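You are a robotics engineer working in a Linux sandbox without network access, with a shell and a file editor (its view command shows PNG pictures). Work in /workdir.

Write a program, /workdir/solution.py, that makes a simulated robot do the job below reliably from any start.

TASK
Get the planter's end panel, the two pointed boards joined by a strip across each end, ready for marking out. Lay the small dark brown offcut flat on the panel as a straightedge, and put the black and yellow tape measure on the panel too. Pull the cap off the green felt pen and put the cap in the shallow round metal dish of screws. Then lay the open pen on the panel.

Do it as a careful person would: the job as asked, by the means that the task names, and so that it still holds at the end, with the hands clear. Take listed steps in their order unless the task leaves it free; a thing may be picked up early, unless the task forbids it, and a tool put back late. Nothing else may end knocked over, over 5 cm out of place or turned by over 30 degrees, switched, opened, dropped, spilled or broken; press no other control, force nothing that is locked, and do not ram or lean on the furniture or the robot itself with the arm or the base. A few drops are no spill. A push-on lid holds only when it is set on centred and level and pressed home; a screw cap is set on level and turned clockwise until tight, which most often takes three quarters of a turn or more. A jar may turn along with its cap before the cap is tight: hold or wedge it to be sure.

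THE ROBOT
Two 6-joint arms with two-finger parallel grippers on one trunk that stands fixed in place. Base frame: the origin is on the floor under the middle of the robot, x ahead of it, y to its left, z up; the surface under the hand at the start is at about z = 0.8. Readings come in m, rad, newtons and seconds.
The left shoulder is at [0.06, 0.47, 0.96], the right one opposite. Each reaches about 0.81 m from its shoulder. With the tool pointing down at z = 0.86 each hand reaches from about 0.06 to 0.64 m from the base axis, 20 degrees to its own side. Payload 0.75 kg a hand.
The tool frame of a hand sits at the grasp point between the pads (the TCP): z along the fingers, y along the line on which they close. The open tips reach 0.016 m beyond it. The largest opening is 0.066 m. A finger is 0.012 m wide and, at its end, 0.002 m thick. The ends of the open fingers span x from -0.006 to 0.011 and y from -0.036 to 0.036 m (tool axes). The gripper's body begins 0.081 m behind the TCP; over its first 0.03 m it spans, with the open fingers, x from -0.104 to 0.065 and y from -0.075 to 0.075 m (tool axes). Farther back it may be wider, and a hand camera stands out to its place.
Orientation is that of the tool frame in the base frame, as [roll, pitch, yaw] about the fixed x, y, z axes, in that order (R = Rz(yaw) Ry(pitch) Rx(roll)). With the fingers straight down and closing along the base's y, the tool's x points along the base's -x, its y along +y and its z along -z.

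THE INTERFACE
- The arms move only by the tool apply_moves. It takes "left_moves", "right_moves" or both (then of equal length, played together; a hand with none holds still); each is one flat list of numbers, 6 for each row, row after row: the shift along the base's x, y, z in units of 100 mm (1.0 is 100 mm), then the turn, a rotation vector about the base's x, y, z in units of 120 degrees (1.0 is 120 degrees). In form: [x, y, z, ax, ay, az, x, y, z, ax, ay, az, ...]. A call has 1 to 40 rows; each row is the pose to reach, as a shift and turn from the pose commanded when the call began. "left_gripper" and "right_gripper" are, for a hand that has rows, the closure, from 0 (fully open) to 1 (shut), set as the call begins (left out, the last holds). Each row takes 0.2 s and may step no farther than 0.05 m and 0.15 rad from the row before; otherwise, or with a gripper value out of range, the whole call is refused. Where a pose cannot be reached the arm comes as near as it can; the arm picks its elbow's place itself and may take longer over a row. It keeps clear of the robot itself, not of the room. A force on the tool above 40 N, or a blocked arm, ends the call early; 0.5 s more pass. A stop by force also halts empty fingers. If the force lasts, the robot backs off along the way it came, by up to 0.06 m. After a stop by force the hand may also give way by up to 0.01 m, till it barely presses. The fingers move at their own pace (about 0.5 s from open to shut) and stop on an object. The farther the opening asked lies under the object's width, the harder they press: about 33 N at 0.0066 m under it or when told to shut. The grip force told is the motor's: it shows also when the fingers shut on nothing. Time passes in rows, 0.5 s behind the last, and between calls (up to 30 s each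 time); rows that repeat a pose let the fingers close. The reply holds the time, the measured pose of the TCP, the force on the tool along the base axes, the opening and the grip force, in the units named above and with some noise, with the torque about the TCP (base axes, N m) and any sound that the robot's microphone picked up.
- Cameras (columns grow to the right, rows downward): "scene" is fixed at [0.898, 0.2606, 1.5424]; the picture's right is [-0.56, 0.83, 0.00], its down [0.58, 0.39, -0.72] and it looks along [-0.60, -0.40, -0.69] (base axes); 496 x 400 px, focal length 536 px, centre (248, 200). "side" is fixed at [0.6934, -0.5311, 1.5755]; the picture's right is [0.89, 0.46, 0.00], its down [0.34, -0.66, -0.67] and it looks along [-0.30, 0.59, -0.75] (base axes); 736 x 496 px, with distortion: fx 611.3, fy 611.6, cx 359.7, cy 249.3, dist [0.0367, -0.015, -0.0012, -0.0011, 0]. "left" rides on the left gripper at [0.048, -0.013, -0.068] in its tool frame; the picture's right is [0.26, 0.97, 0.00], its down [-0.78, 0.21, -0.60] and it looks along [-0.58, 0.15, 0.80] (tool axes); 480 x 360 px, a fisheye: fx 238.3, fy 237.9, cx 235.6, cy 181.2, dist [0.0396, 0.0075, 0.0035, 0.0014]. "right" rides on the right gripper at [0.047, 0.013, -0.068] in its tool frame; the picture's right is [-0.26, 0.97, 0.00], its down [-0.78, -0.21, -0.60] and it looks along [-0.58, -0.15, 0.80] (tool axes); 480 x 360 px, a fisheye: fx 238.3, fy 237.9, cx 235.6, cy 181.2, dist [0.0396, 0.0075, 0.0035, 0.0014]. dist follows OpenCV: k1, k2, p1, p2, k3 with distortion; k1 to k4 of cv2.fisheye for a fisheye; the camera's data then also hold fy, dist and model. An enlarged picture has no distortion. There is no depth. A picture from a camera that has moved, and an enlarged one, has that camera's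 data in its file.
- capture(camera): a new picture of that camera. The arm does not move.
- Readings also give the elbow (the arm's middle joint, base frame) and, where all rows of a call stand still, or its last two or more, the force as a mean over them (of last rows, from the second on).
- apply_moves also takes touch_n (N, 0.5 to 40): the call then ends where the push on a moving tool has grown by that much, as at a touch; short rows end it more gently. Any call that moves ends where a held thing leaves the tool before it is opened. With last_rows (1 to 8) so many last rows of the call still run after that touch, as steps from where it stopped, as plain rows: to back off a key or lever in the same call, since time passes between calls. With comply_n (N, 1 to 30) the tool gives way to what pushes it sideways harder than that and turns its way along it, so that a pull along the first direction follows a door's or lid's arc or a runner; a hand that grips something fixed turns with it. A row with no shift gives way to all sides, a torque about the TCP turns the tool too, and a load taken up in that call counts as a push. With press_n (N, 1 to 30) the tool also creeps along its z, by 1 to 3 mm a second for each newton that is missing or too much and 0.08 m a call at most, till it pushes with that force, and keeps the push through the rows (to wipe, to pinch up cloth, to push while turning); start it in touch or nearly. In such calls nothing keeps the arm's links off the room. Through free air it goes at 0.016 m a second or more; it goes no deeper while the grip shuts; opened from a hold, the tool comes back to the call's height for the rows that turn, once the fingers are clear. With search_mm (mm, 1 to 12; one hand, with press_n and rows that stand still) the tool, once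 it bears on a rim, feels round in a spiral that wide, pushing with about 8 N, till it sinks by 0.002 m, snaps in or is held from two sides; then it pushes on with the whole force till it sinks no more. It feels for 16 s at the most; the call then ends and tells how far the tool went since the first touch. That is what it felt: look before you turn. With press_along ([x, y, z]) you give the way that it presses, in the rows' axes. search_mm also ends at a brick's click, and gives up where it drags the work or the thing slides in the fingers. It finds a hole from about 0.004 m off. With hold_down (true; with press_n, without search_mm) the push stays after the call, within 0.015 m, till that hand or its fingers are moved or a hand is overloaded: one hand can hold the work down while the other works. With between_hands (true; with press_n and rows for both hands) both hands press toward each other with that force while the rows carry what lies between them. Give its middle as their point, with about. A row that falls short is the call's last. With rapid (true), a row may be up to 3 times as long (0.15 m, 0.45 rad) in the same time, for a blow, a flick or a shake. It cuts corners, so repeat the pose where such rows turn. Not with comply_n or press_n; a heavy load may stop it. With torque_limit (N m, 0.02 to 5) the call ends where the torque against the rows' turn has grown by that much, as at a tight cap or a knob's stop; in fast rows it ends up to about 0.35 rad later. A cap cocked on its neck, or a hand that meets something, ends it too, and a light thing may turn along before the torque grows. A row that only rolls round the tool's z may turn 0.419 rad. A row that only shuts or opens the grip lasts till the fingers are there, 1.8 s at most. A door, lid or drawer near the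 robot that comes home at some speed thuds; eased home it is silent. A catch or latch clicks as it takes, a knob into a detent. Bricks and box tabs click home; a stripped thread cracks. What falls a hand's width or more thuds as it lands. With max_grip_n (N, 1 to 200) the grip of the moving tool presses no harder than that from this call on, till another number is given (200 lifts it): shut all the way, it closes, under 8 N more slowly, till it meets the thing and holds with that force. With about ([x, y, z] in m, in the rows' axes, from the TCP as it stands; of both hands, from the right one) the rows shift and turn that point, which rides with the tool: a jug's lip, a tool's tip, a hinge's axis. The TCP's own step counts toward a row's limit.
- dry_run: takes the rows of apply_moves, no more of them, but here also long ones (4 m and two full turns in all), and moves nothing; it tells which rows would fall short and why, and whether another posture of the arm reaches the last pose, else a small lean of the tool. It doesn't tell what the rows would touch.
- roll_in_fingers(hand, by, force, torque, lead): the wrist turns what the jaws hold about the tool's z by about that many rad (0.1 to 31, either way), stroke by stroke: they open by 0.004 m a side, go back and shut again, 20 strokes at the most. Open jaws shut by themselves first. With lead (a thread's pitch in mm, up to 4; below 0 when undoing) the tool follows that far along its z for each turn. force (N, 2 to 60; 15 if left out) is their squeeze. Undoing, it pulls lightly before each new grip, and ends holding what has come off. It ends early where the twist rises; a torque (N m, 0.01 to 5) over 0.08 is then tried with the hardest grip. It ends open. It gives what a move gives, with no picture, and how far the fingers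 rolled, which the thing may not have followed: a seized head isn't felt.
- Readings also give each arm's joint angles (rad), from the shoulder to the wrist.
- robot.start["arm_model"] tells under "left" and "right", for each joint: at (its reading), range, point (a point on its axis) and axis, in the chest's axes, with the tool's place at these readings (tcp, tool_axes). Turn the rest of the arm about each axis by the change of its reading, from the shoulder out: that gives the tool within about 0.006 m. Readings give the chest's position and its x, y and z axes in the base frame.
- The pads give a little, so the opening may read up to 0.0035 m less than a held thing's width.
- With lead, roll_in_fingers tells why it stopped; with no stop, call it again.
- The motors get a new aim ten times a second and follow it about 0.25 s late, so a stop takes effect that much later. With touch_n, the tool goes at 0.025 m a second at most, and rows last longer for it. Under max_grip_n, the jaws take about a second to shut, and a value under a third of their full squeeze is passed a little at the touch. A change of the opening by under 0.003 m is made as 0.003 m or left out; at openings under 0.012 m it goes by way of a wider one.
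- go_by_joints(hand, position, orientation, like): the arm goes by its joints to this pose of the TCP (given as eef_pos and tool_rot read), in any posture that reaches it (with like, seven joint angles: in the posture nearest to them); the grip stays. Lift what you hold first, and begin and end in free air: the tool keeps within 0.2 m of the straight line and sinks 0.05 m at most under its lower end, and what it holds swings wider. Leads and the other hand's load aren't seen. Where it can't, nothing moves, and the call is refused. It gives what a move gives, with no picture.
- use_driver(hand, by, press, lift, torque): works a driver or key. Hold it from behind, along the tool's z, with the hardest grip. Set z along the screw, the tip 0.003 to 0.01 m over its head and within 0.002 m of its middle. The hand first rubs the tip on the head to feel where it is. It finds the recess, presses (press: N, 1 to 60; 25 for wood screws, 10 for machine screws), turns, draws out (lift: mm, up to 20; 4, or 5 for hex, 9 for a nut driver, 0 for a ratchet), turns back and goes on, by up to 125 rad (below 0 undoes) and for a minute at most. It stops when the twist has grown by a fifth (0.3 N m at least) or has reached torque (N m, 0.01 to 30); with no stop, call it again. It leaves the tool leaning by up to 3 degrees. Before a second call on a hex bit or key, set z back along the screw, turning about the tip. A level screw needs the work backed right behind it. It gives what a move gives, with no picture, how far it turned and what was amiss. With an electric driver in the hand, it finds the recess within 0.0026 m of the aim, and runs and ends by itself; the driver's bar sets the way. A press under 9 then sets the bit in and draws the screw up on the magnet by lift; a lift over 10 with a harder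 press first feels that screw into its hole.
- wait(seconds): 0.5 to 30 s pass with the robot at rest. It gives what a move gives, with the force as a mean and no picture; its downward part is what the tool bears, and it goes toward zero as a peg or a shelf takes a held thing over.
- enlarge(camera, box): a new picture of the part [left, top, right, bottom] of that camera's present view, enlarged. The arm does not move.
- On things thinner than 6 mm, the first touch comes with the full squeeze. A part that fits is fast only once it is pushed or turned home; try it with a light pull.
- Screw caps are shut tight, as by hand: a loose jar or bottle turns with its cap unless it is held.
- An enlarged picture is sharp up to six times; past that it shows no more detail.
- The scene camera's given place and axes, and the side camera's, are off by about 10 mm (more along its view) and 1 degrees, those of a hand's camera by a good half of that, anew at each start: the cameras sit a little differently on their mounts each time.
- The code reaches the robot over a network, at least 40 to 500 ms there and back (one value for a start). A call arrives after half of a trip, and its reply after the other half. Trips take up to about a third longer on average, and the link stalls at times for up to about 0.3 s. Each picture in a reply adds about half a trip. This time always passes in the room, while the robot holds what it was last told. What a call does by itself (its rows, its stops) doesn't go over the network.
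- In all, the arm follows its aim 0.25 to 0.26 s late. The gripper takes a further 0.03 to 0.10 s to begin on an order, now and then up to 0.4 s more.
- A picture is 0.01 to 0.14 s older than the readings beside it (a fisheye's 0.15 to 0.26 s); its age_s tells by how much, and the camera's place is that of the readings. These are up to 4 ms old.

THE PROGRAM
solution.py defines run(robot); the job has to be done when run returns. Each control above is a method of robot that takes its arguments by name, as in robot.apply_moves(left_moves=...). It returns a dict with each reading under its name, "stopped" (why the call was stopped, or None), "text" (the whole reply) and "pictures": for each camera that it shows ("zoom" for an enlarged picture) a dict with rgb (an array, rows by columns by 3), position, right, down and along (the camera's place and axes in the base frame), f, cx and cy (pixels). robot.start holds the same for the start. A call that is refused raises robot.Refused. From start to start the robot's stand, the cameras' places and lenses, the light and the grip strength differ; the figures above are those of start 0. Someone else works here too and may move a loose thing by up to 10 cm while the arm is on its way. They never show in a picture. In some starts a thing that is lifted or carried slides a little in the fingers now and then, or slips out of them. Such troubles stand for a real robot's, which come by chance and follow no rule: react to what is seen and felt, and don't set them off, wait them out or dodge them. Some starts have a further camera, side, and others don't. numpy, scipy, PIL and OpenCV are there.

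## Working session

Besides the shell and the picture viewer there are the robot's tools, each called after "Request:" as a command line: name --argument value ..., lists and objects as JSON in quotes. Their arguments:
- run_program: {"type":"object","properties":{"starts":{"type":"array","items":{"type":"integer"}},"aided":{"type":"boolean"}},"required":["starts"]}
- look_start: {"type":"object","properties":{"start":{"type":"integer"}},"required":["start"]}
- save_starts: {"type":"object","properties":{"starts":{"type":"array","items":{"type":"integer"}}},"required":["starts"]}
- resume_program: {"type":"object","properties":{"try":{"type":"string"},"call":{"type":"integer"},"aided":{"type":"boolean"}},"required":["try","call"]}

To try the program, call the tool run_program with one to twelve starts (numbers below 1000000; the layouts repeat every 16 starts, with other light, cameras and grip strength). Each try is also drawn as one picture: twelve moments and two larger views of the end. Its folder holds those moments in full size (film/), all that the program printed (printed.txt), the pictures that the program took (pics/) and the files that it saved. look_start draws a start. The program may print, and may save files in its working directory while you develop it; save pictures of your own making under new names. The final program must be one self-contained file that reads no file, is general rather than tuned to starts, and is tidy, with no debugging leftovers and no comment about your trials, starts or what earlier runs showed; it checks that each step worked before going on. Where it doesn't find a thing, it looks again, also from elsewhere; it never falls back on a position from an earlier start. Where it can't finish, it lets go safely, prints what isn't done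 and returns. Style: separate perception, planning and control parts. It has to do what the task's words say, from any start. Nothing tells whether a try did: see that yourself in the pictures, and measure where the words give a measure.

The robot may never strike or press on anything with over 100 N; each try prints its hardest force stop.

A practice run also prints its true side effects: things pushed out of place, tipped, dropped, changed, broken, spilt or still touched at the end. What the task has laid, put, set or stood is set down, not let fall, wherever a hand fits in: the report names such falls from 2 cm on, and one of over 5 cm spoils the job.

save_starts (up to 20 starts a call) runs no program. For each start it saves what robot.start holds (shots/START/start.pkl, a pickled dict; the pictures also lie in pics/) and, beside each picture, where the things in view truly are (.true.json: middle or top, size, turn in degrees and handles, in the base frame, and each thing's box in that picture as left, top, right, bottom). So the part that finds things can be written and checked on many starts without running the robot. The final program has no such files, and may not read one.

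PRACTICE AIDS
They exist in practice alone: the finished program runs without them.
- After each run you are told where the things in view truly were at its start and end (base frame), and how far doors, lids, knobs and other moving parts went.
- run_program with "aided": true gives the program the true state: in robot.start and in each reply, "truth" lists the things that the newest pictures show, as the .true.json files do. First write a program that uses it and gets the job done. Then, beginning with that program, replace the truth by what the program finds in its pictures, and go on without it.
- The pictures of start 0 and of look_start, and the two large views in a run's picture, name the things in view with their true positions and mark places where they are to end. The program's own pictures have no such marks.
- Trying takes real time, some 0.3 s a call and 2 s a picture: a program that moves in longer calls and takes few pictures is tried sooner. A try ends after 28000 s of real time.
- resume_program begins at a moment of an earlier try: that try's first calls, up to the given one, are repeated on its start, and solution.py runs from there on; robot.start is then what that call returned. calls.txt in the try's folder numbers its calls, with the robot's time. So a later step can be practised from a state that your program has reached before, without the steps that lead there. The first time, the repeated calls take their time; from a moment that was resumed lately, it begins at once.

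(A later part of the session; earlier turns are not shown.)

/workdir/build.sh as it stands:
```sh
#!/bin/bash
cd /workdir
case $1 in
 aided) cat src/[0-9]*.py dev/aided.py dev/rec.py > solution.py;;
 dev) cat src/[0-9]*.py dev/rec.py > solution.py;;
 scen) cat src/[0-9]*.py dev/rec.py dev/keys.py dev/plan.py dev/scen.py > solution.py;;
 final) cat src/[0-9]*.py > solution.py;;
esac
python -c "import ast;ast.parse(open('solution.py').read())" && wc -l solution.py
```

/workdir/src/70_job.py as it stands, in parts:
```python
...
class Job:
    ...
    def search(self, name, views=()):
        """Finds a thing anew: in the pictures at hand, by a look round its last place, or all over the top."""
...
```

Request:
run_program --starts '[44,1027,1031,1061,1077,1063,22]'

```text
start 44: the program ran to its end; ended at 486 s after 314 calls; force stops 0; side effects: none; picture: runs/031_start44/film.png
truly, at the start (base frame, m): dark offcut middle [0.5, 0.1, 0.81], turned -90.0 degrees; planter end panel middle [0.52, -0.07, 0.819], turned 0.0 degrees; tape measure middle [0.44, -0.25, 0.827], turned 0.0 degrees; felt pen middle [0.32, 0.142, 0.804], turned -91.0 degrees; pen cap middle [0.261, 0.142, 0.805], turned -91.0 degrees; wood screw middle [0.455, 0.249, 0.807], turned -12.0 degrees; wood screw middle [0.474, 0.249, 0.807], turned -12.0 degrees; wood screw middle [0.467, 0.251, 0.807], turned 168.0 degrees; screw dish middle [0.48, 0.25, 0.808], turned -90.0 degrees; wood screw middle [0.493, 0.249, 0.807], turned -12.0 degrees; wood screw middle [0.486, 0.251, 0.807], turned 168.0 degrees; wood screw middle [0.505, 0.251, 0.807], turned 168.0 degrees; tape lock middle [0.478, -0.25, 0.833], slid to -0.0 (shut 0.0, open 0.008); tape hook middle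 [0.45, -0.25, 0.806], slid to -0.0 (shut 0.0, open 0.056); brown screw box left flap middle [0.648, 0.164, 0.91], turned to 6.0 degrees (shut 0.0, open 110.0); brown screw box lock tab middle [0.703, 0.113, 0.912], turned to 22.0 degrees (shut -89.0, open 110.0)
truly, at the end (base frame, m): dark offcut middle [0.45, -0.017, 0.829], turned 0.0 degrees; planter end panel middle [0.52, -0.07, 0.819], turned 0.0 degrees; tape measure middle [0.527, -0.134, 0.845], turned 1.0 degrees; felt pen middle [0.465, -0.076, 0.822], turned 90.0 degrees; pen cap middle [0.483, 0.275, 0.809], turned -99.0 degrees; wood screw middle [0.467, 0.251, 0.807], turned 168.0 degrees; wood screw middle [0.455, 0.249, 0.807], turned -12.0 degrees; wood screw middle [0.486, 0.251, 0.807], turned 168.0 degrees; wood screw middle [0.474, 0.249, 0.807], turned -12.0 degrees; screw dish middle [0.48, 0.25, 0.808], turned -90.0 degrees; wood screw middle [0.505, 0.251, 0.807], turned 168.0 degrees; wood screw middle [0.493, 0.249, 0.807], turned -12.0 degrees; wood chip middle [0.619, 0.367, 0.801], turned 25.0 degrees; short batten middle [0.663, -0.603, 0.827], turned 0.0 degrees
truly, parts that move: tape lock slides from 0 (shut) to 8 (open) mm: -0 at the start, -0 to -0 on the way, -0 at the end; tape hook slides from 0 (shut) to 56 (open) mm: -0 at the start, -0 to -0 on the way, -0 at the end; brown screw box left flap turns from 0 (shut) to 110 (open) degrees: 6 at the start, 6 to 6 on the way, 6 at the end; brown screw box lock tab turns from -89 (shut) to 110 (open) degrees: 22 at the start, 22 to 22 on the way, 22 at the end; brown screw box lid turns from 0 (shut) to 170 (open) degrees: 177.2 at the start, 177.2 to 177.2 on the way, 177.2 at the end; brown screw box right flap turns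 from 0 (shut) to 110 (open) degrees: 14 at the start, 14 to 14 on the way, 14 at the end
[116] the right hand was stopped: stopped in row 6 (right hand): the held thing left the tool; the commanded pose is now the m
[314] Done: the panel is ready for marking out
314 calls
peak MB 373

start 1027: the program ran to its end; ended at 538 s after 267 calls; force stops 0; side effects: none; picture: runs/031_start1027/film.png
truly, at the start (base frame, m): dark offcut middle [0.5, 0.1, 0.81], turned -90.0 degrees; planter end panel middle [0.52, -0.07, 0.819], turned 0.0 degrees; tape measure middle [0.44, -0.25, 0.827], turned 0.0 degrees; felt pen middle [0.32, 0.142, 0.804], turned -91.0 degrees; pen cap middle [0.261, 0.142, 0.805], turned -91.0 degrees; wood screw middle [0.455, 0.249, 0.807], turned -12.0 degrees; wood screw middle [0.474, 0.249, 0.807], turned -12.0 degrees; wood screw middle [0.467, 0.251, 0.807], turned 168.0 degrees; screw dish middle [0.48, 0.25, 0.808], turned -90.0 degrees; wood screw middle [0.493, 0.249, 0.807], turned -12.0 degrees; wood screw middle [0.486, 0.251, 0.807], turned 168.0 degrees; wood screw middle [0.505, 0.251, 0.807], turned 168.0 degrees; tape lock middle [0.478, -0.25, 0.833], slid to -0.0 (shut 0.0, open 0.008); brown screw box left flap middle [0.648, 0.164, 0.91], turned to 6.0 degrees (shut 0.0, open 110.0); tape hook middle [0.45, -0.25, 0.806], slid to -0.0 (shut 0.0, open 0.056); brown screw box lock tab middle [0.703, 0.113, 0.912], turned to 22.0 degrees (shut -89.0, open 110.0)
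truly, at the end (base frame, m): dark offcut middle [0.45, -0.019, 0.829], turned 0.0 degrees; planter end panel middle [0.52, -0.07, 0.819], turned 0.0 degrees; tape measure middle [0.529, -0.134, 0.845], turned -1.0 degrees; felt pen middle [0.463, -0.076, 0.822], turned 90.0 degrees; pen cap middle [0.478, 0.277, 0.809], turned -89.0 degrees; wood screw middle [0.467, 0.251, 0.807], turned 168.0 degrees; wood screw middle [0.455, 0.249, 0.807], turned -12.0 degrees; wood screw middle [0.486, 0.251, 0.807], turned 168.0 degrees; wood screw middle [0.474, 0.249, 0.807], turned -12.0 degrees; screw dish middle [0.48, 0.25, 0.808], turned -90.0 degrees; wood screw middle [0.505, 0.251, 0.807], turned 168.0 degrees; wood screw middle [0.493, 0.249, 0.807], turned -12.0 degrees; short batten middle [0.663, -0.603, 0.827], turned 0.0 degrees
truly, parts that move: tape lock slides from 0 (shut) to 8 (open) mm: -0 at the start, -0 to -0 on the way, -0 at the end; brown screw box left flap turns from 0 (shut) to 110 (open) degrees: 6 at the start, 6 to 6 on the way, 6 at the end; tape hook slides from 0 (shut) to 56 (open) mm: -0 at the start, -0 to -0 on the way, -0 at the end; brown screw box lock tab turns from -89 (shut) to 110 (open) degrees: 22 at the start, 22 to 22 on the way, 22 at the end; brown screw box lid turns from 0 (shut) to 170 (open) degrees: 177.2 at the start, 177.2 to 177.2 on the way, 177.2 at the end; brown screw box right flap turns from 0 (shut) to 110 (open) degrees: 14 at the start, 14 to 14 on the way, 14 at the end
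[267] Done: the panel is ready for marking out
267 calls
peak MB 330

start 1031: the program ran to its end; ended at 479 s after 272 calls; force stops 0; side effects: none; picture: runs/031_start1031/film.png
truly, at the start (base frame, m): dark offcut middle [0.55, 0.15, 0.81], turned -90.0 degrees; planter end panel middle [0.57, -0.02, 0.819], turned 0.0 degrees; tape measure middle [0.49, -0.2, 0.827], turned 0.0 degrees; felt pen middle [0.37, 0.192, 0.804], turned -91.0 degrees; pen cap middle [0.311, 0.192, 0.805], turned -91.0 degrees; tape lock middle [0.528, -0.2, 0.833], slid to -0.0 (shut 0.0, open 0.008); tape hook middle [0.5, -0.2, 0.806], slid to -0.0 (shut 0.0, open 0.056); screw dish middle [0.53, 0.3, 0.808], turned -90.0 degrees
truly, at the end (base frame, m): dark offcut middle [0.501, 0.032, 0.829], turned 0.0 degrees; planter end panel middle [0.57, -0.02, 0.819], turned 0.0 degrees; tape measure middle [0.576, -0.083, 0.845], turned 0.0 degrees; felt pen middle [0.515, -0.037, 0.822], turned 91.0 degrees; pen cap middle [0.522, 0.323, 0.809], turned -80.0 degrees; wood screw middle [0.516, 0.3, 0.807], turned 168.0 degrees; wood screw middle [0.505, 0.299, 0.807], turned -12.0 degrees; wood screw middle [0.524, 0.299, 0.807], turned -12.0 degrees; wood screw middle [0.536, 0.301, 0.807], turned 168.0 degrees; screw dish middle [0.53, 0.3, 0.808], turned -90.0 degrees; wood screw middle [0.543, 0.299, 0.807], turned -12.0 degrees; wood screw middle [0.555, 0.301, 0.807], turned 168.0 degrees; started screw middle [0.67, -0.554, 0.845], turned -90.0 degrees
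truly, parts that move: tape lock slides from 0 (shut) to 8 (open) mm: -0 at the start, -0 to -0 on the way, -0 at the end; tape hook slides from 0 (shut) to 56 (open) mm: -0 at the start, -0 to -0 on the way, -0 at the end; brown screw box left flap turns from 0 (shut) to 110 (open) degrees: 6 at the start, 6 to 6 on the way, 6 at the end; brown screw box lock tab turns from -89 (shut) to 110 (open) degrees: 22 at the start, 22 to 22 on the way, 22 at the end; brown screw box lid turns from 0 (shut) to 170 (open) degrees: 177.2 at the start, 177.2 to 177.2 on the way, 177.2 at the end; brown screw box right flap turns from 0 (shut) to 110 (open) degrees: 14 at the start, 14 to 14 on the way, 14 at the end
[272] Done: the panel is ready for marking out
272 calls
peak MB 324

start 1061: the program ran to its end; ended at 450 s after 244 calls; force stops 0; side effects: none; picture: runs/031_start1061/film.png
truly, at the start (base frame, m): dark offcut middle [0.5, 0.15, 0.81], turned -90.0 degrees; planter end panel middle [0.52, -0.02, 0.819], turned 0.0 degrees; tape measure middle [0.44, -0.2, 0.827], turned 0.0 degrees; felt pen middle [0.32, 0.192, 0.804], turned -91.0 degrees; pen cap middle [0.261, 0.192, 0.805], turned -91.0 degrees; tape lock middle [0.478, -0.2, 0.833], slid to -0.0 (shut 0.0, open 0.008); tape hook middle [0.45, -0.2, 0.806], slid to -0.0 (shut 0.0, open 0.056); wood screw middle [0.455, 0.299, 0.807], turned -12.0 degrees; wood screw middle [0.474, 0.299, 0.807], turned -12.0 degrees; wood screw middle [0.467, 0.301, 0.807], turned 168.0 degrees; screw dish middle [0.48, 0.3, 0.808], turned -90.0 degrees; wood screw middle [0.493, 0.299, 0.807], turned -12.0 degrees; wood screw middle [0.486, 0.301, 0.807], turned 168.0 degrees;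 wood screw middle [0.505, 0.301, 0.807], turned 168.0 degrees; brown screw box left flap middle [0.648, 0.214, 0.91], turned to 6.0 degrees (shut 0.0, open 110.0); wood chip middle [0.628, -0.172, 0.801], turned -30.0 degrees
truly, at the end (base frame, m): dark offcut middle [0.453, 0.032, 0.829], turned 0.0 degrees; planter end panel middle [0.52, -0.02, 0.819], turned 0.0 degrees; tape measure middle [0.526, -0.082, 0.845], turned 0.0 degrees; felt pen middle [0.464, -0.025, 0.822], turned 90.0 degrees; pen cap middle [0.48, 0.327, 0.809], turned -90.0 degrees; wood screw middle [0.467, 0.301, 0.807], turned 168.0 degrees; wood screw middle [0.455, 0.299, 0.807], turned -12.0 degrees; wood screw middle [0.486, 0.301, 0.807], turned 168.0 degrees; wood screw middle [0.474, 0.299, 0.807], turned -12.0 degrees; screw dish middle [0.48, 0.3, 0.808], turned -90.0 degrees; wood screw middle [0.505, 0.301, 0.807], turned 168.0 degrees; wood screw middle [0.493, 0.299, 0.807], turned -12.0 degrees; short batten middle [0.663, -0.554, 0.827], turned 0.0 degrees; pointed picket middle [0.619, -0.716, 0.809], turned -90.0 degrees
truly, parts that move: tape lock slides from 0 (shut) to 8 (open) mm: -0 at the start, -0 to -0 on the way, -0 at the end; tape hook slides from 0 (shut) to 56 (open) mm: -0 at the start, -0 to -0 on the way, -0 at the end; brown screw box left flap turns from 0 (shut) to 110 (open) degrees: 6 at the start, 6 to 6 on the way, 6 at the end; brown screw box lid turns from 0 (shut) to 170 (open) degrees: 177.2 at the start, 177.2 to 177.2 on the way, 177.2 at the end; brown screw box lock tab turns from -89 (shut) to 110 (open) degrees: 22 at the start, 22 to 22 on the way, 22 at the end; brown screw box right flap turns from 0 (shut) to 110 (open) degrees: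 14 at the start, 14 to 14 on the way, 14 at the end
[244] Done: the panel is ready for marking out
244 calls
peak MB 323

start 1077: the program ran to its end; ended at 511 s after 290 calls; force stops 0; side effects: none; picture: runs/031_start1077/film.png
truly, at the start (base frame, m): dark offcut middle [0.5, 0.15, 0.81], turned -90.0 degrees; planter end panel middle [0.52, -0.02, 0.819], turned 0.0 degrees; tape measure middle [0.44, -0.2, 0.827], turned 0.0 degrees; felt pen middle [0.32, 0.192, 0.804], turned -91.0 degrees; pen cap middle [0.261, 0.192, 0.805], turned -91.0 degrees; wood screw middle [0.455, 0.299, 0.807], turned -12.0 degrees; wood screw middle [0.474, 0.299, 0.807], turned -12.0 degrees; wood screw middle [0.467, 0.301, 0.807], turned 168.0 degrees; screw dish middle [0.48, 0.3, 0.808], turned -90.0 degrees; wood screw middle [0.493, 0.299, 0.807], turned -12.0 degrees; wood screw middle [0.486, 0.301, 0.807], turned 168.0 degrees; brown screw box left flap middle [0.648, 0.214, 0.91], turned to 6.0 degrees (shut 0.0, open 110.0); tape lock middle [0.478, -0.2, 0.833], slid to -0.0 (shut 0.0, open 0.008); tape hook middle [0.45, -0.2, 0.806], slid to -0.0 (shut 0.0, open 0.056); brown screw box lock tab middle [0.703, 0.163, 0.912], turned to 22.0 degrees (shut -89.0, open 110.0); brown screw box lid middle [0.738, 0.27, 0.913], turned to 177.2 degrees (shut 0.0, open 170.0)
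truly, at the end (base frame, m): dark offcut middle [0.453, 0.033, 0.829], turned 0.0 degrees; planter end panel middle [0.521, -0.02, 0.819], turned 0.0 degrees; tape measure middle [0.528, -0.083, 0.845], turned 0.0 degrees; felt pen middle [0.464, -0.027, 0.822], turned -88.0 degrees; pen cap middle [0.477, 0.325, 0.809], turned -80.0 degrees; wood screw middle [0.467, 0.301, 0.807], turned 168.0 degrees; wood screw middle [0.455, 0.299, 0.807], turned -12.0 degrees; wood screw middle [0.486, 0.301, 0.807], turned 168.0 degrees; wood screw middle [0.474, 0.299, 0.807], turned -12.0 degrees; screw dish middle [0.48, 0.3, 0.808], turned -90.0 degrees; wood screw middle [0.505, 0.301, 0.807], turned 168.0 degrees; wood screw middle [0.493, 0.299, 0.807], turned -12.0 degrees; started screw middle [0.62, -0.553, 0.845], turned -90.0 degrees; wood chip middle [0.619, 0.417, 0.801], turned 25.0 degrees; short batten middle [0.663, -0.553, 0.827], turned 0.0 degrees; pointed picket middle [0.619, -0.716, 0.809], turned -90.0 degrees
truly, parts that move: brown screw box left flap turns from 0 (shut) to 110 (open) degrees: 6 at the start, 6 to 6 on the way, 6 at the end; tape lock slides from 0 (shut) to 8 (open) mm: -0 at the start, -0 to -0 on the way, -0 at the end; tape hook slides from 0 (shut) to 56 (open) mm: -0 at the start, -0 to -0 on the way, -0 at the end; brown screw box lock tab turns from -89 (shut) to 110 (open) degrees: 22 at the start, 22 to 22 on the way, 22 at the end; brown screw box lid turns from 0 (shut) to 170 (open) degrees: 177.2 at the start, 177.2 to 177.2 on the way, 177.2 at the end; brown screw box right flap turns from 0 (shut) to 110 (open) degrees: 14 at the start, 14 to 14 on the way, 14 at the end
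[76] the left hand was stopped: stopped in row 12 (left hand): the held thing left the tool; the commanded pose is now the me
[290] Done: the panel is ready for marking out
290 calls
peak MB 333

start 1063: the program ran to its end; ended at 451 s after 261 calls; force stops 0; side effects: none; picture: runs/031_start1063/film.png
truly, at the start (base frame, m): dark offcut middle [0.55, 0.15, 0.81], turned -90.0 degrees; planter end panel middle [0.57, -0.02, 0.819], turned 0.0 degrees; tape measure middle [0.49, -0.2, 0.827], turned 0.0 degrees; felt pen middle [0.37, 0.192, 0.804], turned -91.0 degrees; pen cap middle [0.311, 0.192, 0.805], turned -91.0 degrees; tape hook middle [0.5, -0.2, 0.806], slid to -0.0 (shut 0.0, open 0.056); tape lock middle [0.528, -0.2, 0.833], slid to -0.0 (shut 0.0, open 0.008); wood screw middle [0.505, 0.299, 0.807], turned -12.0 degrees; wood screw middle [0.524, 0.299, 0.807], turned -12.0 degrees; wood screw middle [0.517, 0.301, 0.807], turned 168.0 degrees; screw dish middle [0.53, 0.3, 0.808], turned -90.0 degrees; wood screw middle [0.536, 0.301, 0.807], turned 168.0 degrees; wood screw middle [0.543, 0.299, 0.807], turned -12.0 degrees; wood screw middle [0.555, 0.301, 0.807], turned 168.0 degrees; brown screw box left flap middle [0.698, 0.214, 0.91], turned to 6.0 degrees (shut 0.0, open 110.0); brown screw box lock tab middle [0.753, 0.163, 0.912], turned to 22.0 degrees (shut -89.0, open 110.0)
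truly, at the end (base frame, m): dark offcut middle [0.501, 0.032, 0.829], turned 0.0 degrees; planter end panel middle [0.57, -0.02, 0.819], turned 0.0 degrees; tape measure middle [0.565, -0.084, 0.845], turned 0.0 degrees; felt pen middle [0.516, -0.039, 0.822], turned -90.0 degrees; pen cap middle [0.529, 0.325, 0.809], turned -89.0 degrees; wood screw middle [0.517, 0.301, 0.807], turned 168.0 degrees; wood screw middle [0.505, 0.299, 0.807], turned -12.0 degrees; wood screw middle [0.524, 0.299, 0.807], turned -12.0 degrees; wood screw middle [0.536, 0.301, 0.807], turned 168.0 degrees; screw dish middle [0.53, 0.3, 0.808], turned -90.0 degrees; wood screw middle [0.543, 0.299, 0.807], turned -12.0 degrees; wood screw middle [0.555, 0.301, 0.807], turned 168.0 degrees; started screw middle [0.67, -0.553, 0.845], turned -90.0 degrees
truly, parts that move: tape hook slides from 0 (shut) to 56 (open) mm: -0 at the start, -0 to -0 on the way, -0 at the end; tape lock slides from 0 (shut) to 8 (open) mm: -0 at the start, -0 to -0 on the way, -0 at the end; brown screw box left flap turns from 0 (shut) to 110 (open) degrees: 6 at the start, 6 to 6 on the way, 6 at the end; brown screw box lock tab turns from -89 (shut) to 110 (open) degrees: 22 at the start, 22 to 22 on the way, 22 at the end; brown screw box lid turns from 0 (shut) to 170 (open) degrees: 177.2 at the start, 177.2 to 177.2 on the way, 177.2 at the end; brown screw box right flap turns from 0 (shut) to 110 (open) degrees: 14 at the start, 14 to 14 on the way, 14 at the end
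[261] Done: the panel is ready for marking out
261 calls
peak MB 330

start 22: the program ran to its end; ended at 516 s after 272 calls; force stops 0; side effects: none; picture: runs/031_start22/film.png
truly, at the start (base frame, m): dark offcut middle [0.5, 0.1, 0.81], turned -90.0 degrees; planter end panel middle [0.52, -0.07, 0.819], turned 0.0 degrees; tape measure middle [0.44, -0.25, 0.827], turned 0.0 degrees; felt pen middle [0.32, 0.142, 0.804], turned -91.0 degrees; pen cap middle [0.261, 0.142, 0.805], turned -91.0 degrees; wood screw middle [0.455, 0.249, 0.807], turned -12.0 degrees; wood screw middle [0.474, 0.249, 0.807], turned -12.0 degrees; wood screw middle [0.467, 0.251, 0.807], turned 168.0 degrees; tape lock middle [0.478, -0.25, 0.833], slid to -0.0 (shut 0.0, open 0.008); screw dish middle [0.48, 0.25, 0.808], turned -90.0 degrees; wood screw middle [0.493, 0.249, 0.807], turned -12.0 degrees; tape hook middle [0.45, -0.25, 0.806], slid to -0.0 (shut 0.0, open 0.056); wood screw middle [0.486, 0.251, 0.807], turned 168.0 degrees; wood screw middle [0.505, 0.251, 0.807], turned 168.0 degrees; brown screw box left flap middle [0.648, 0.164, 0.91], turned to 6.0 degrees (shut 0.0, open 110.0); brown screw box lock tab middle [0.703, 0.113, 0.912], turned to 22.0 degrees (shut -89.0, open 110.0)
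truly, at the end (base frame, m): dark offcut middle [0.451, -0.016, 0.829], turned 0.0 degrees; planter end panel middle [0.52, -0.071, 0.819], turned 0.0 degrees; tape measure middle [0.528, -0.134, 0.845], turned 0.0 degrees; felt pen middle [0.465, -0.076, 0.822], turned 90.0 degrees; pen cap middle [0.477, 0.276, 0.809], turned -90.0 degrees; wood screw middle [0.467, 0.251, 0.807], turned 168.0 degrees; wood screw middle [0.455, 0.249, 0.807], turned -12.0 degrees; wood screw middle [0.486, 0.251, 0.807], turned 168.0 degrees; started screw middle [0.62, -0.603, 0.845], turned -90.0 degrees; wood screw middle [0.474, 0.249, 0.807], turned -12.0 degrees; screw dish middle [0.48, 0.25, 0.808], turned -90.0 degrees; wood screw middle [0.505, 0.251, 0.807], turned 168.0 degrees; wood screw middle [0.493, 0.249, 0.807], turned -12.0 degrees; wood chip middle [0.619, 0.367, 0.801], turned 25.0 degrees; short batten middle [0.663, -0.603, 0.827], turned 0.0 degrees
truly, parts that move: tape lock slides from 0 (shut) to 8 (open) mm: -0 at the start, -0 to -0 on the way, -0 at the end; tape hook slides from 0 (shut) to 56 (open) mm: -0 at the start, -0 to -0 on the way, -0 at the end; brown screw box left flap turns from 0 (shut) to 110 (open) degrees: 6 at the start, 6 to 6 on the way, 6 at the end; brown screw box lock tab turns from -89 (shut) to 110 (open) degrees: 22 at the start, 22 to 22 on the way, 22 at the end; brown screw box lid turns from 0 (shut) to 170 (open) degrees: 177.2 at the start, 177.2 to 177.2 on the way, 177.2 at the end; brown screw box right flap turns from 0 (shut) to 110 (open) degrees: 14 at the start, 14 to 14 on the way, 14 at the end
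[272] Done: the panel is ready for marking out
272 calls
peak MB 338
```

```bash
cd /workdir; grep polish runs/031*/log.txt | cut -c1-130; python3 - <<'EOF'
import re,glob,collections,numpy as np
S=collections.defaultdict(list)
for f in sorted(glob.glob('runs/031*/log.txt')):
    for l in open(f):
        m=re.search(r'#(\d+) (find|confirm_held|confirm) (.+?) (\d+) -> (\S+) .*s=([\d.]+)/',l)
        if m: S[m[2],m[3]].append((float(m[6]),f.split('/')[1][9:],m[1],m[5]=='None'))
for k,v in sorted(S.items()):
    s=np.array([x[0] for x in v]); print(k,len(s),np.percentile(s,[0,10,50]).round(2),sorted(v)[:2])
EOF
grep -h "None" runs/031*/log.txt | grep -v follow | cut -c1-120; grep "grip\|find" runs/031_start1063/log.txt | cut -c1-130
```

```text
runs/031_start1027/log.txt:polish 0.42 mm ties 78 {'left': 52, 'right': 51, 'scene': 13, 'side': 13}
runs/031_start1031/log.txt:polish 0.46 mm ties 67 {'left': 39, 'right': 44, 'scene': 12, 'side': 12}
runs/031_start1061/log.txt:polish 0.46 mm ties 76 {'left': 50, 'right': 48, 'scene': 13, 'side': 13}
runs/031_start1063/log.txt:polish 0.41 mm ties 76 {'left': 49, 'right': 49, 'scene': 13, 'side': 13}
runs/031_start1077/log.txt:polish 0.51 mm ties 76 {'left': 49, 'right': 49, 'scene': 13, 'side': 13}
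runs/031_start22/log.txt:polish 0.43 mm ties 81 {'left': 54, 'right': 53, 'scene': 13, 'side': 13}
runs/031_start44/log.txt:polish 0.46 mm ties 70 {'left': 47, 'right': 42, 'scene': 13, 'side': 13}
('confirm', 'BARREL') 17 [0.52 0.56 0.79] [(0.52, '1031', '115', False), (0.53, '1027', '95', False)]
('confirm', 'CAP') 28 [0.53 0.7  0.85] [(0.53, '1031', '100', False), (0.65, '1031', '114', False)]
('confirm', 'CARTON') 29 [0.37 0.43 0.59] [(0.37, '44', '117', True), (0.39, '22', '94', False)]
('confirm', 'DISH') 80 [0.41 0.45 0.54] [(0.41, '1061', '83', False), (0.42, '1061', '76', False)]
('confirm', 'OFFCUT') 89 [0.   0.68 0.79] [(0.0, '1077', '11', True), (0.61, '1061', '52', False)]
('confirm', 'PANEL') 84 [0.44 0.49 0.56] [(0.44, '44', '56', False), (0.46, '22', '42', False)]
('confirm', 'PEN') 38 [0.69 0.74 0.86] [(0.69, '1027', '20', False), (0.73, '1031', '20', False)]
('confirm', 'TAPE_STANDING') 66 [0.42 0.5  0.64] [(0.42, '44', '105', False), (0.45, '44', '128', False)]
('confirm_held', 'BARREL') 8 [0.71 0.73 0.82] [(0.71, '1061', '74', False), (0.74, '22', '74', False)]
('confirm_held', 'CAP') 9 [0.87 0.88 0.94] [(0.87, '1077', '82', True), (0.88, '22', '61', False)]
('confirm_held', 'OFFCUT') 17 [0.72 0.73 0.8 ] [(0.72, '1027', '15', False), (0.72, '1063', '14', False)]
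('confirm_held', 'PEN') 14 [0.78 0.8  0.9 ] [(0.78, '1027', '54', False), (0.8, '22', '54', False)]
('confirm_held', 'TAPE_STANDING') 15 [0.33 0.46 0.56] [(0.33, '44', '49', True), (0.45, '1077', '55', True)]
('find', 'cap') 7 [0.8  0.83 0.87] [(0.8, '1031', '73', False), (0.85, '22', '67', False)]
('find', 'dish') 9 [0.43 0.49 0.54] [(0.43, '22', '84', False), (0.5, '1063', '1', False)]
('find', 'offcut') 16 [0.76 0.78 0.84] [(0.76, '1027', '21', False), (0.76, '1027', '4', False)]
('find', 'open pen') 7 [0.76 0.77 0.81] [(0.76, '1031', '94', False), (0.77, '1027', '81', False)]
('find', 'panel') 7 [0.47 0.5  0.6 ] [(0.47, '44', '0', False), (0.52, '22', '0', False)]
('find', 'pen') 7 [0.7  0.75 0.82] [(0.7, '1027', '6', False), (0.79, '22', '6', False)]
('find', 'screw box') 9 [0.14 0.44 0.55] [(0.14, '44', '118', True), (0.51, '1077', '3', False)]
('find', 'tape') 15 [0.56 0.63 0.69] [(0.56, '44', '55', False), (0.63, '44', '35', False)]
  !call 195 None heard: pop
  !call 196 None heard: pop
  [203] #67 confirm_held CAP 2 -> None s=0.94/0.2 0.2s
  !call 179 None heard: pop
  [186] #61 confirm_held CAP 3 -> None s=0.97/0.2 0.2s
  !call 196 None heard: pop
  [202] #67 confirm_held CAP 2 -> None s=1.00/0.2 0.2s
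  [53] #11 confirm OFFCUT 3 -> None s=0.00/1.8 0.1s
  [157] #55 confirm_held TAPE_STANDING 3 -> None s=0.45/1.6 0.4s
  !call 221 None heard: pop
  [228] #82 confirm_held CAP 2 -> None s=0.87/0.2 0.2s
  !call 192 None heard: pop
  [250] #83 confirm DISH 4 -> None s=0.43/1.6 0.1s
  [157] #49 confirm_held TAPE_STANDING 3 -> None s=0.33/1.3 0.4s
  !call 222 None heard: pop
  [240] #87 confirm_held CAP 3 -> None s=0.97/0.3 0.3s
  [297] #117 confirm CARTON 4 -> None s=0.37/1.4 0.1s
  [297] #118 find screw box 4 -> None s=0.14/1.2 0.6s
[5] grip left [ 298.  497. 1045.] yaw -0 lean 1  n=1 F=[9.7, -0.1, 0.5] w=0.066 t=8.8
[26] grip right [ 299. -498. 1049.] yaw -0 lean 1  n=1 F=[1.8, -0.1, -1.5] w=0.066 t=53.5
  [46] #0 find panel 14 -> PANEL [570.2 -20.8 800. ] yaw -0.1 pitch 0 c=0.62 s=0.62/5.2 3.8s
  [46] #1 find dish 14 -> DISH [531.3 298.6 800. ] yaw -0.0 pitch -0 c=0.50 s=0.50/5.2 1.1s
  [46] #2 find_screws  14 -> 907  0.0s
  [46] #3 find screw box 14 -> CARTON [764.2 191.  800. ] yaw -18.3 pitch -0 c=0.67 s=0.67/2.6 1.5s
  [46] #4 find offcut 14 -> OFFCUT [551.4 148.9 810.5] yaw 90.0 pitch 0 c=0.90 s=0.91/4.7 2.0s
  [46] #5 find tape 14 -> TAPE_STANDING [ 492.5 -201.1  827. ] yaw -0.1 pitch 0 c=0.70 s=0.70/5.4 6.8s
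  [46] #6 find pen 14 -> PEN [364.7 191.2 805.2] yaw -0.4 pitch -0 c=0.85 s=0.86/4.5 3.8s
  [46] #7 find_clutter  14 -> 3  0.5s
[54] grip left [552. 148. 865.] yaw -90 lean 40  n=1 F=[0.0, 2.5, 4.5] w=0.066 t=135.0
[63] grip left [552. 149. 820.] yaw -89 lean 40  n=1 F=[-2.5, 2.6, 8.1] w=0.0489 t=146.2
[93] grip left [501.  32. 838.] yaw 1 lean 40  n=1 F=[1.6, -1.4, 8.1] w=0.0585 t=185.0
[100] grip left [500. 126. 987.] yaw -80 lean 11  n=1 F=[8.8, -7.6, -2.1] w=0.0659 t=199.1
  [107] #27 find offcut 4 -> OFFCUT [503.3  31.2 829.5] yaw -0.2 pitch 0 c=0.79 s=0.81/3.9 0.6s
[117] grip right [ 492. -201.  878.] yaw -0 lean 40  n=1 F=[0.0, 2.1, 3.9] w=0.056 t=225.5
[121] grip right [ 492. -201.  835.] yaw -1 lean 40  n=1 F=[-2.1, -3.4, 1.6] w=0.0335 t=231.0
[141] grip right [568. -85. 858.] yaw -0 lean 33  n=1 F=[-5.2, -5.3, -1.5] w=0.0436 t=254.0
[146] grip right [513. -98. 924.] yaw 2 lean 11  n=1 F=[-17.9, -16.6, -4.4] w=0.066 t=261.9
  [154] #47 find tape 4 -> TAPE_STANDING [567.  -85.3 846. ] yaw 0.1 pitch 0 c=0.70 s=0.71/3.8 1.6s
[163] grip left [309. 190. 860.] yaw -0 lean 32  n=1 F=[-0.2, -5.0, 4.6] w=0.0319 t=295.4
[170] grip left [310. 190. 814.] yaw -0 lean 32  n=1 F=[-0.6, 5.3, 5.9] w=0.0094 t=303.8
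[184] grip right [ 295. -498. 1047.] yaw -0 lean 0  n=1 F=[5.1, 0.1, 3.5] w=0.04 t=327.5
[195] grip right [418.  39. 870.] yaw 73 lean 35  n=1 F=[4.4, 5.5, 0.3] w=0.0075 t=344.7
[208] grip left [527. 325. 831.] yaw 0 lean 32  n=1 F=[-4.5, 2.8, 2.8] w=0.0142 t=367.2
[213] grip left [520. 359. 932.] yaw -52 lean 1  n=1 F=[-13.9, 2.9, -0.9] w=0.0657 t=377.8
  [219] #73 find cap 3 -> CAP [530.7 324.  809.2] yaw 0.9 pitch -0 c=0.89 s=0.89/3.0 0.4s
[236] grip right [481. -38. 837.] yaw 0 lean 35  n=1 F=[-0.4, -2.1, -0.1] w=0.0166 t=410.6
[242] grip right [463. -59. 919.] yaw 8 lean 10  n=1 F=[-9.2, -11.5, -4.5] w=0.066 t=420.6
  [249] #87 find open pen 4 -> BARREL [518.2 -40.  823.3] yaw -179.5 pitch -0 c=0.79 s=0.80/3.8 0.7s
```

```bash
cd /workdir && ./build.sh final && awk 'length>120' solution.py | wc -l && diff /tmp/final_v1.py solution.py; python -m pyflakes solution.py 2>&1 | head; md5sum solution.py; cp solution.py /tmp/final_v2.py
```

```text
1848 solution.py
0
351a352,354
> OVEREXPOSED = 245
> 
> 
360a364,367
> def ramp(values, low, high):
>     return np.clip((values - low) / (high - low), 0, 1)
> 
> 
404c411
<         self.white = np.zeros(3)            # the bare top's tones in this camera
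---
>         self.white = np.zeros(3)            # logarithm of the bare top's colour in this camera
437,439c444,449
<         """Lightness, warmth and greenness of each pixel, against those of the bare top."""
<         mix = np.array([[1 / 3, 1 / 3, 1 / 3], [1, 0, -1], [-0.5, 1, -0.5]])
<         return (np.log(blur(self.rgb, 0.7) + 8) @ mix.T - self.white).astype(np.float32)
---
>         """Lightness, warmth and greenness of each pixel, against those of the bare top.
>         A channel that is overexposed counts as at least as strong as the others."""
>         colours = blur(self.rgb, 0.7)
>         logs = np.log(colours + 8) - self.white.astype(np.float32)
>         logs += ramp(colours, OVEREXPOSED - 5, OVEREXPOSED + 5) * (logs.max(axis=-1, keepdims=True) - logs)
>         return logs @ np.float32([[1 / 3, 1 / 3, 1 / 3], [1, 0, -1], [-0.5, 1, -0.5]]).T
606,611c616,624
<         """Notes how the bare top looks in each camera."""
<         for camera in self.white:
<             tones = [sample(view.tones(), view.project(self.GRID.points(TOP)[self.texture(view)[1]]))
<                      for view in self.views if view.camera == camera and self.texture(view)[1].any()]
<             if tones:
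<                 self.white[camera] += np.median(np.concatenate(tones), axis=0)
---
>         """Notes the bare top's colour in each camera, its tint from the parts that are not overexposed."""
>         for camera, white in self.white.items():
>             seen = [sample(blur(view.rgb, 0.7), view.project(self.GRID.points(TOP))[self.texture(view)[1]])
>                     for view in self.views if view.camera == camera and self.texture(view)[1].any()]
>             if seen:
>                 colours = np.concatenate(seen)
>                 logs, peaks = np.log(colours + 8), colours.max(axis=1)
>                 tint = np.median((logs - logs[:, 2:])[peaks <= max(OVEREXPOSED, np.percentile(peaks, 1))], axis=0)
>                 white[:] = tint + np.median((logs - tint).max(axis=1))
688,692c701
< def ramp(values, low, high):
<     return np.clip((values - low) / (high - low), 0, 1)
< 
< 
< @lru_cache(maxsize=40)
---
> @lru_cache(maxsize=16)
695a705
>     glare = ramp(blur(view.rgb.max(axis=-1), 1.2), OVEREXPOSED - 20, OVEREXPOSED)     # where faint tints are lost
702c712
<         return ramp(warm, 0.03, 0.11)
---
>         return np.maximum(ramp(warm, 0.03, 0.11), 0.7 * glare)
706c716,717
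<         return ramp(warm, 0.08, 0.2) * ramp(light, 0.1, -0.15) * ramp(blur(green - 0.1 * warm, 1.2), -0.008, -0.028)
---
>         reddish = np.maximum(ramp(blur(green - 0.1 * warm, 1.2), -0.008, -0.028), glare)
>         return ramp(warm, 0.08, 0.2) * ramp(light, 0.1, -0.15) * reddish
710c721
< @lru_cache(maxsize=40)
---
> @lru_cache(maxsize=16)
822a834,835
> FAINT = 0.17                # the same for a thing that is just where it was expected
> MOVED = 0.007               # a thing that is seen farther off than this is no longer where it was
924c937,939
<     if score < SURE:
---
>     if score < FAINT:
>         return None
>     if score < SURE and (name not in scene.things or distance_between(scene.things[name], thing) > MOVED):
936c951
<     if score < np.clip(0.7 * known.clarity, SURE, 0.45):
---
>     if score < np.clip(0.7 * known.clarity, FAINT, 0.45):
1361d1375
< MOVED = 0.007               # a thing that is seen farther off than this is searched for anew
1479c1493
<     def locate(self, name, views, near=None, sure=SURE):
---
>     def locate(self, name, views, near=None, sure=FAINT):
python3.13: No module named pyflakes
a5070e0ded18e8440e65c7338adb4a63  solution.py
```

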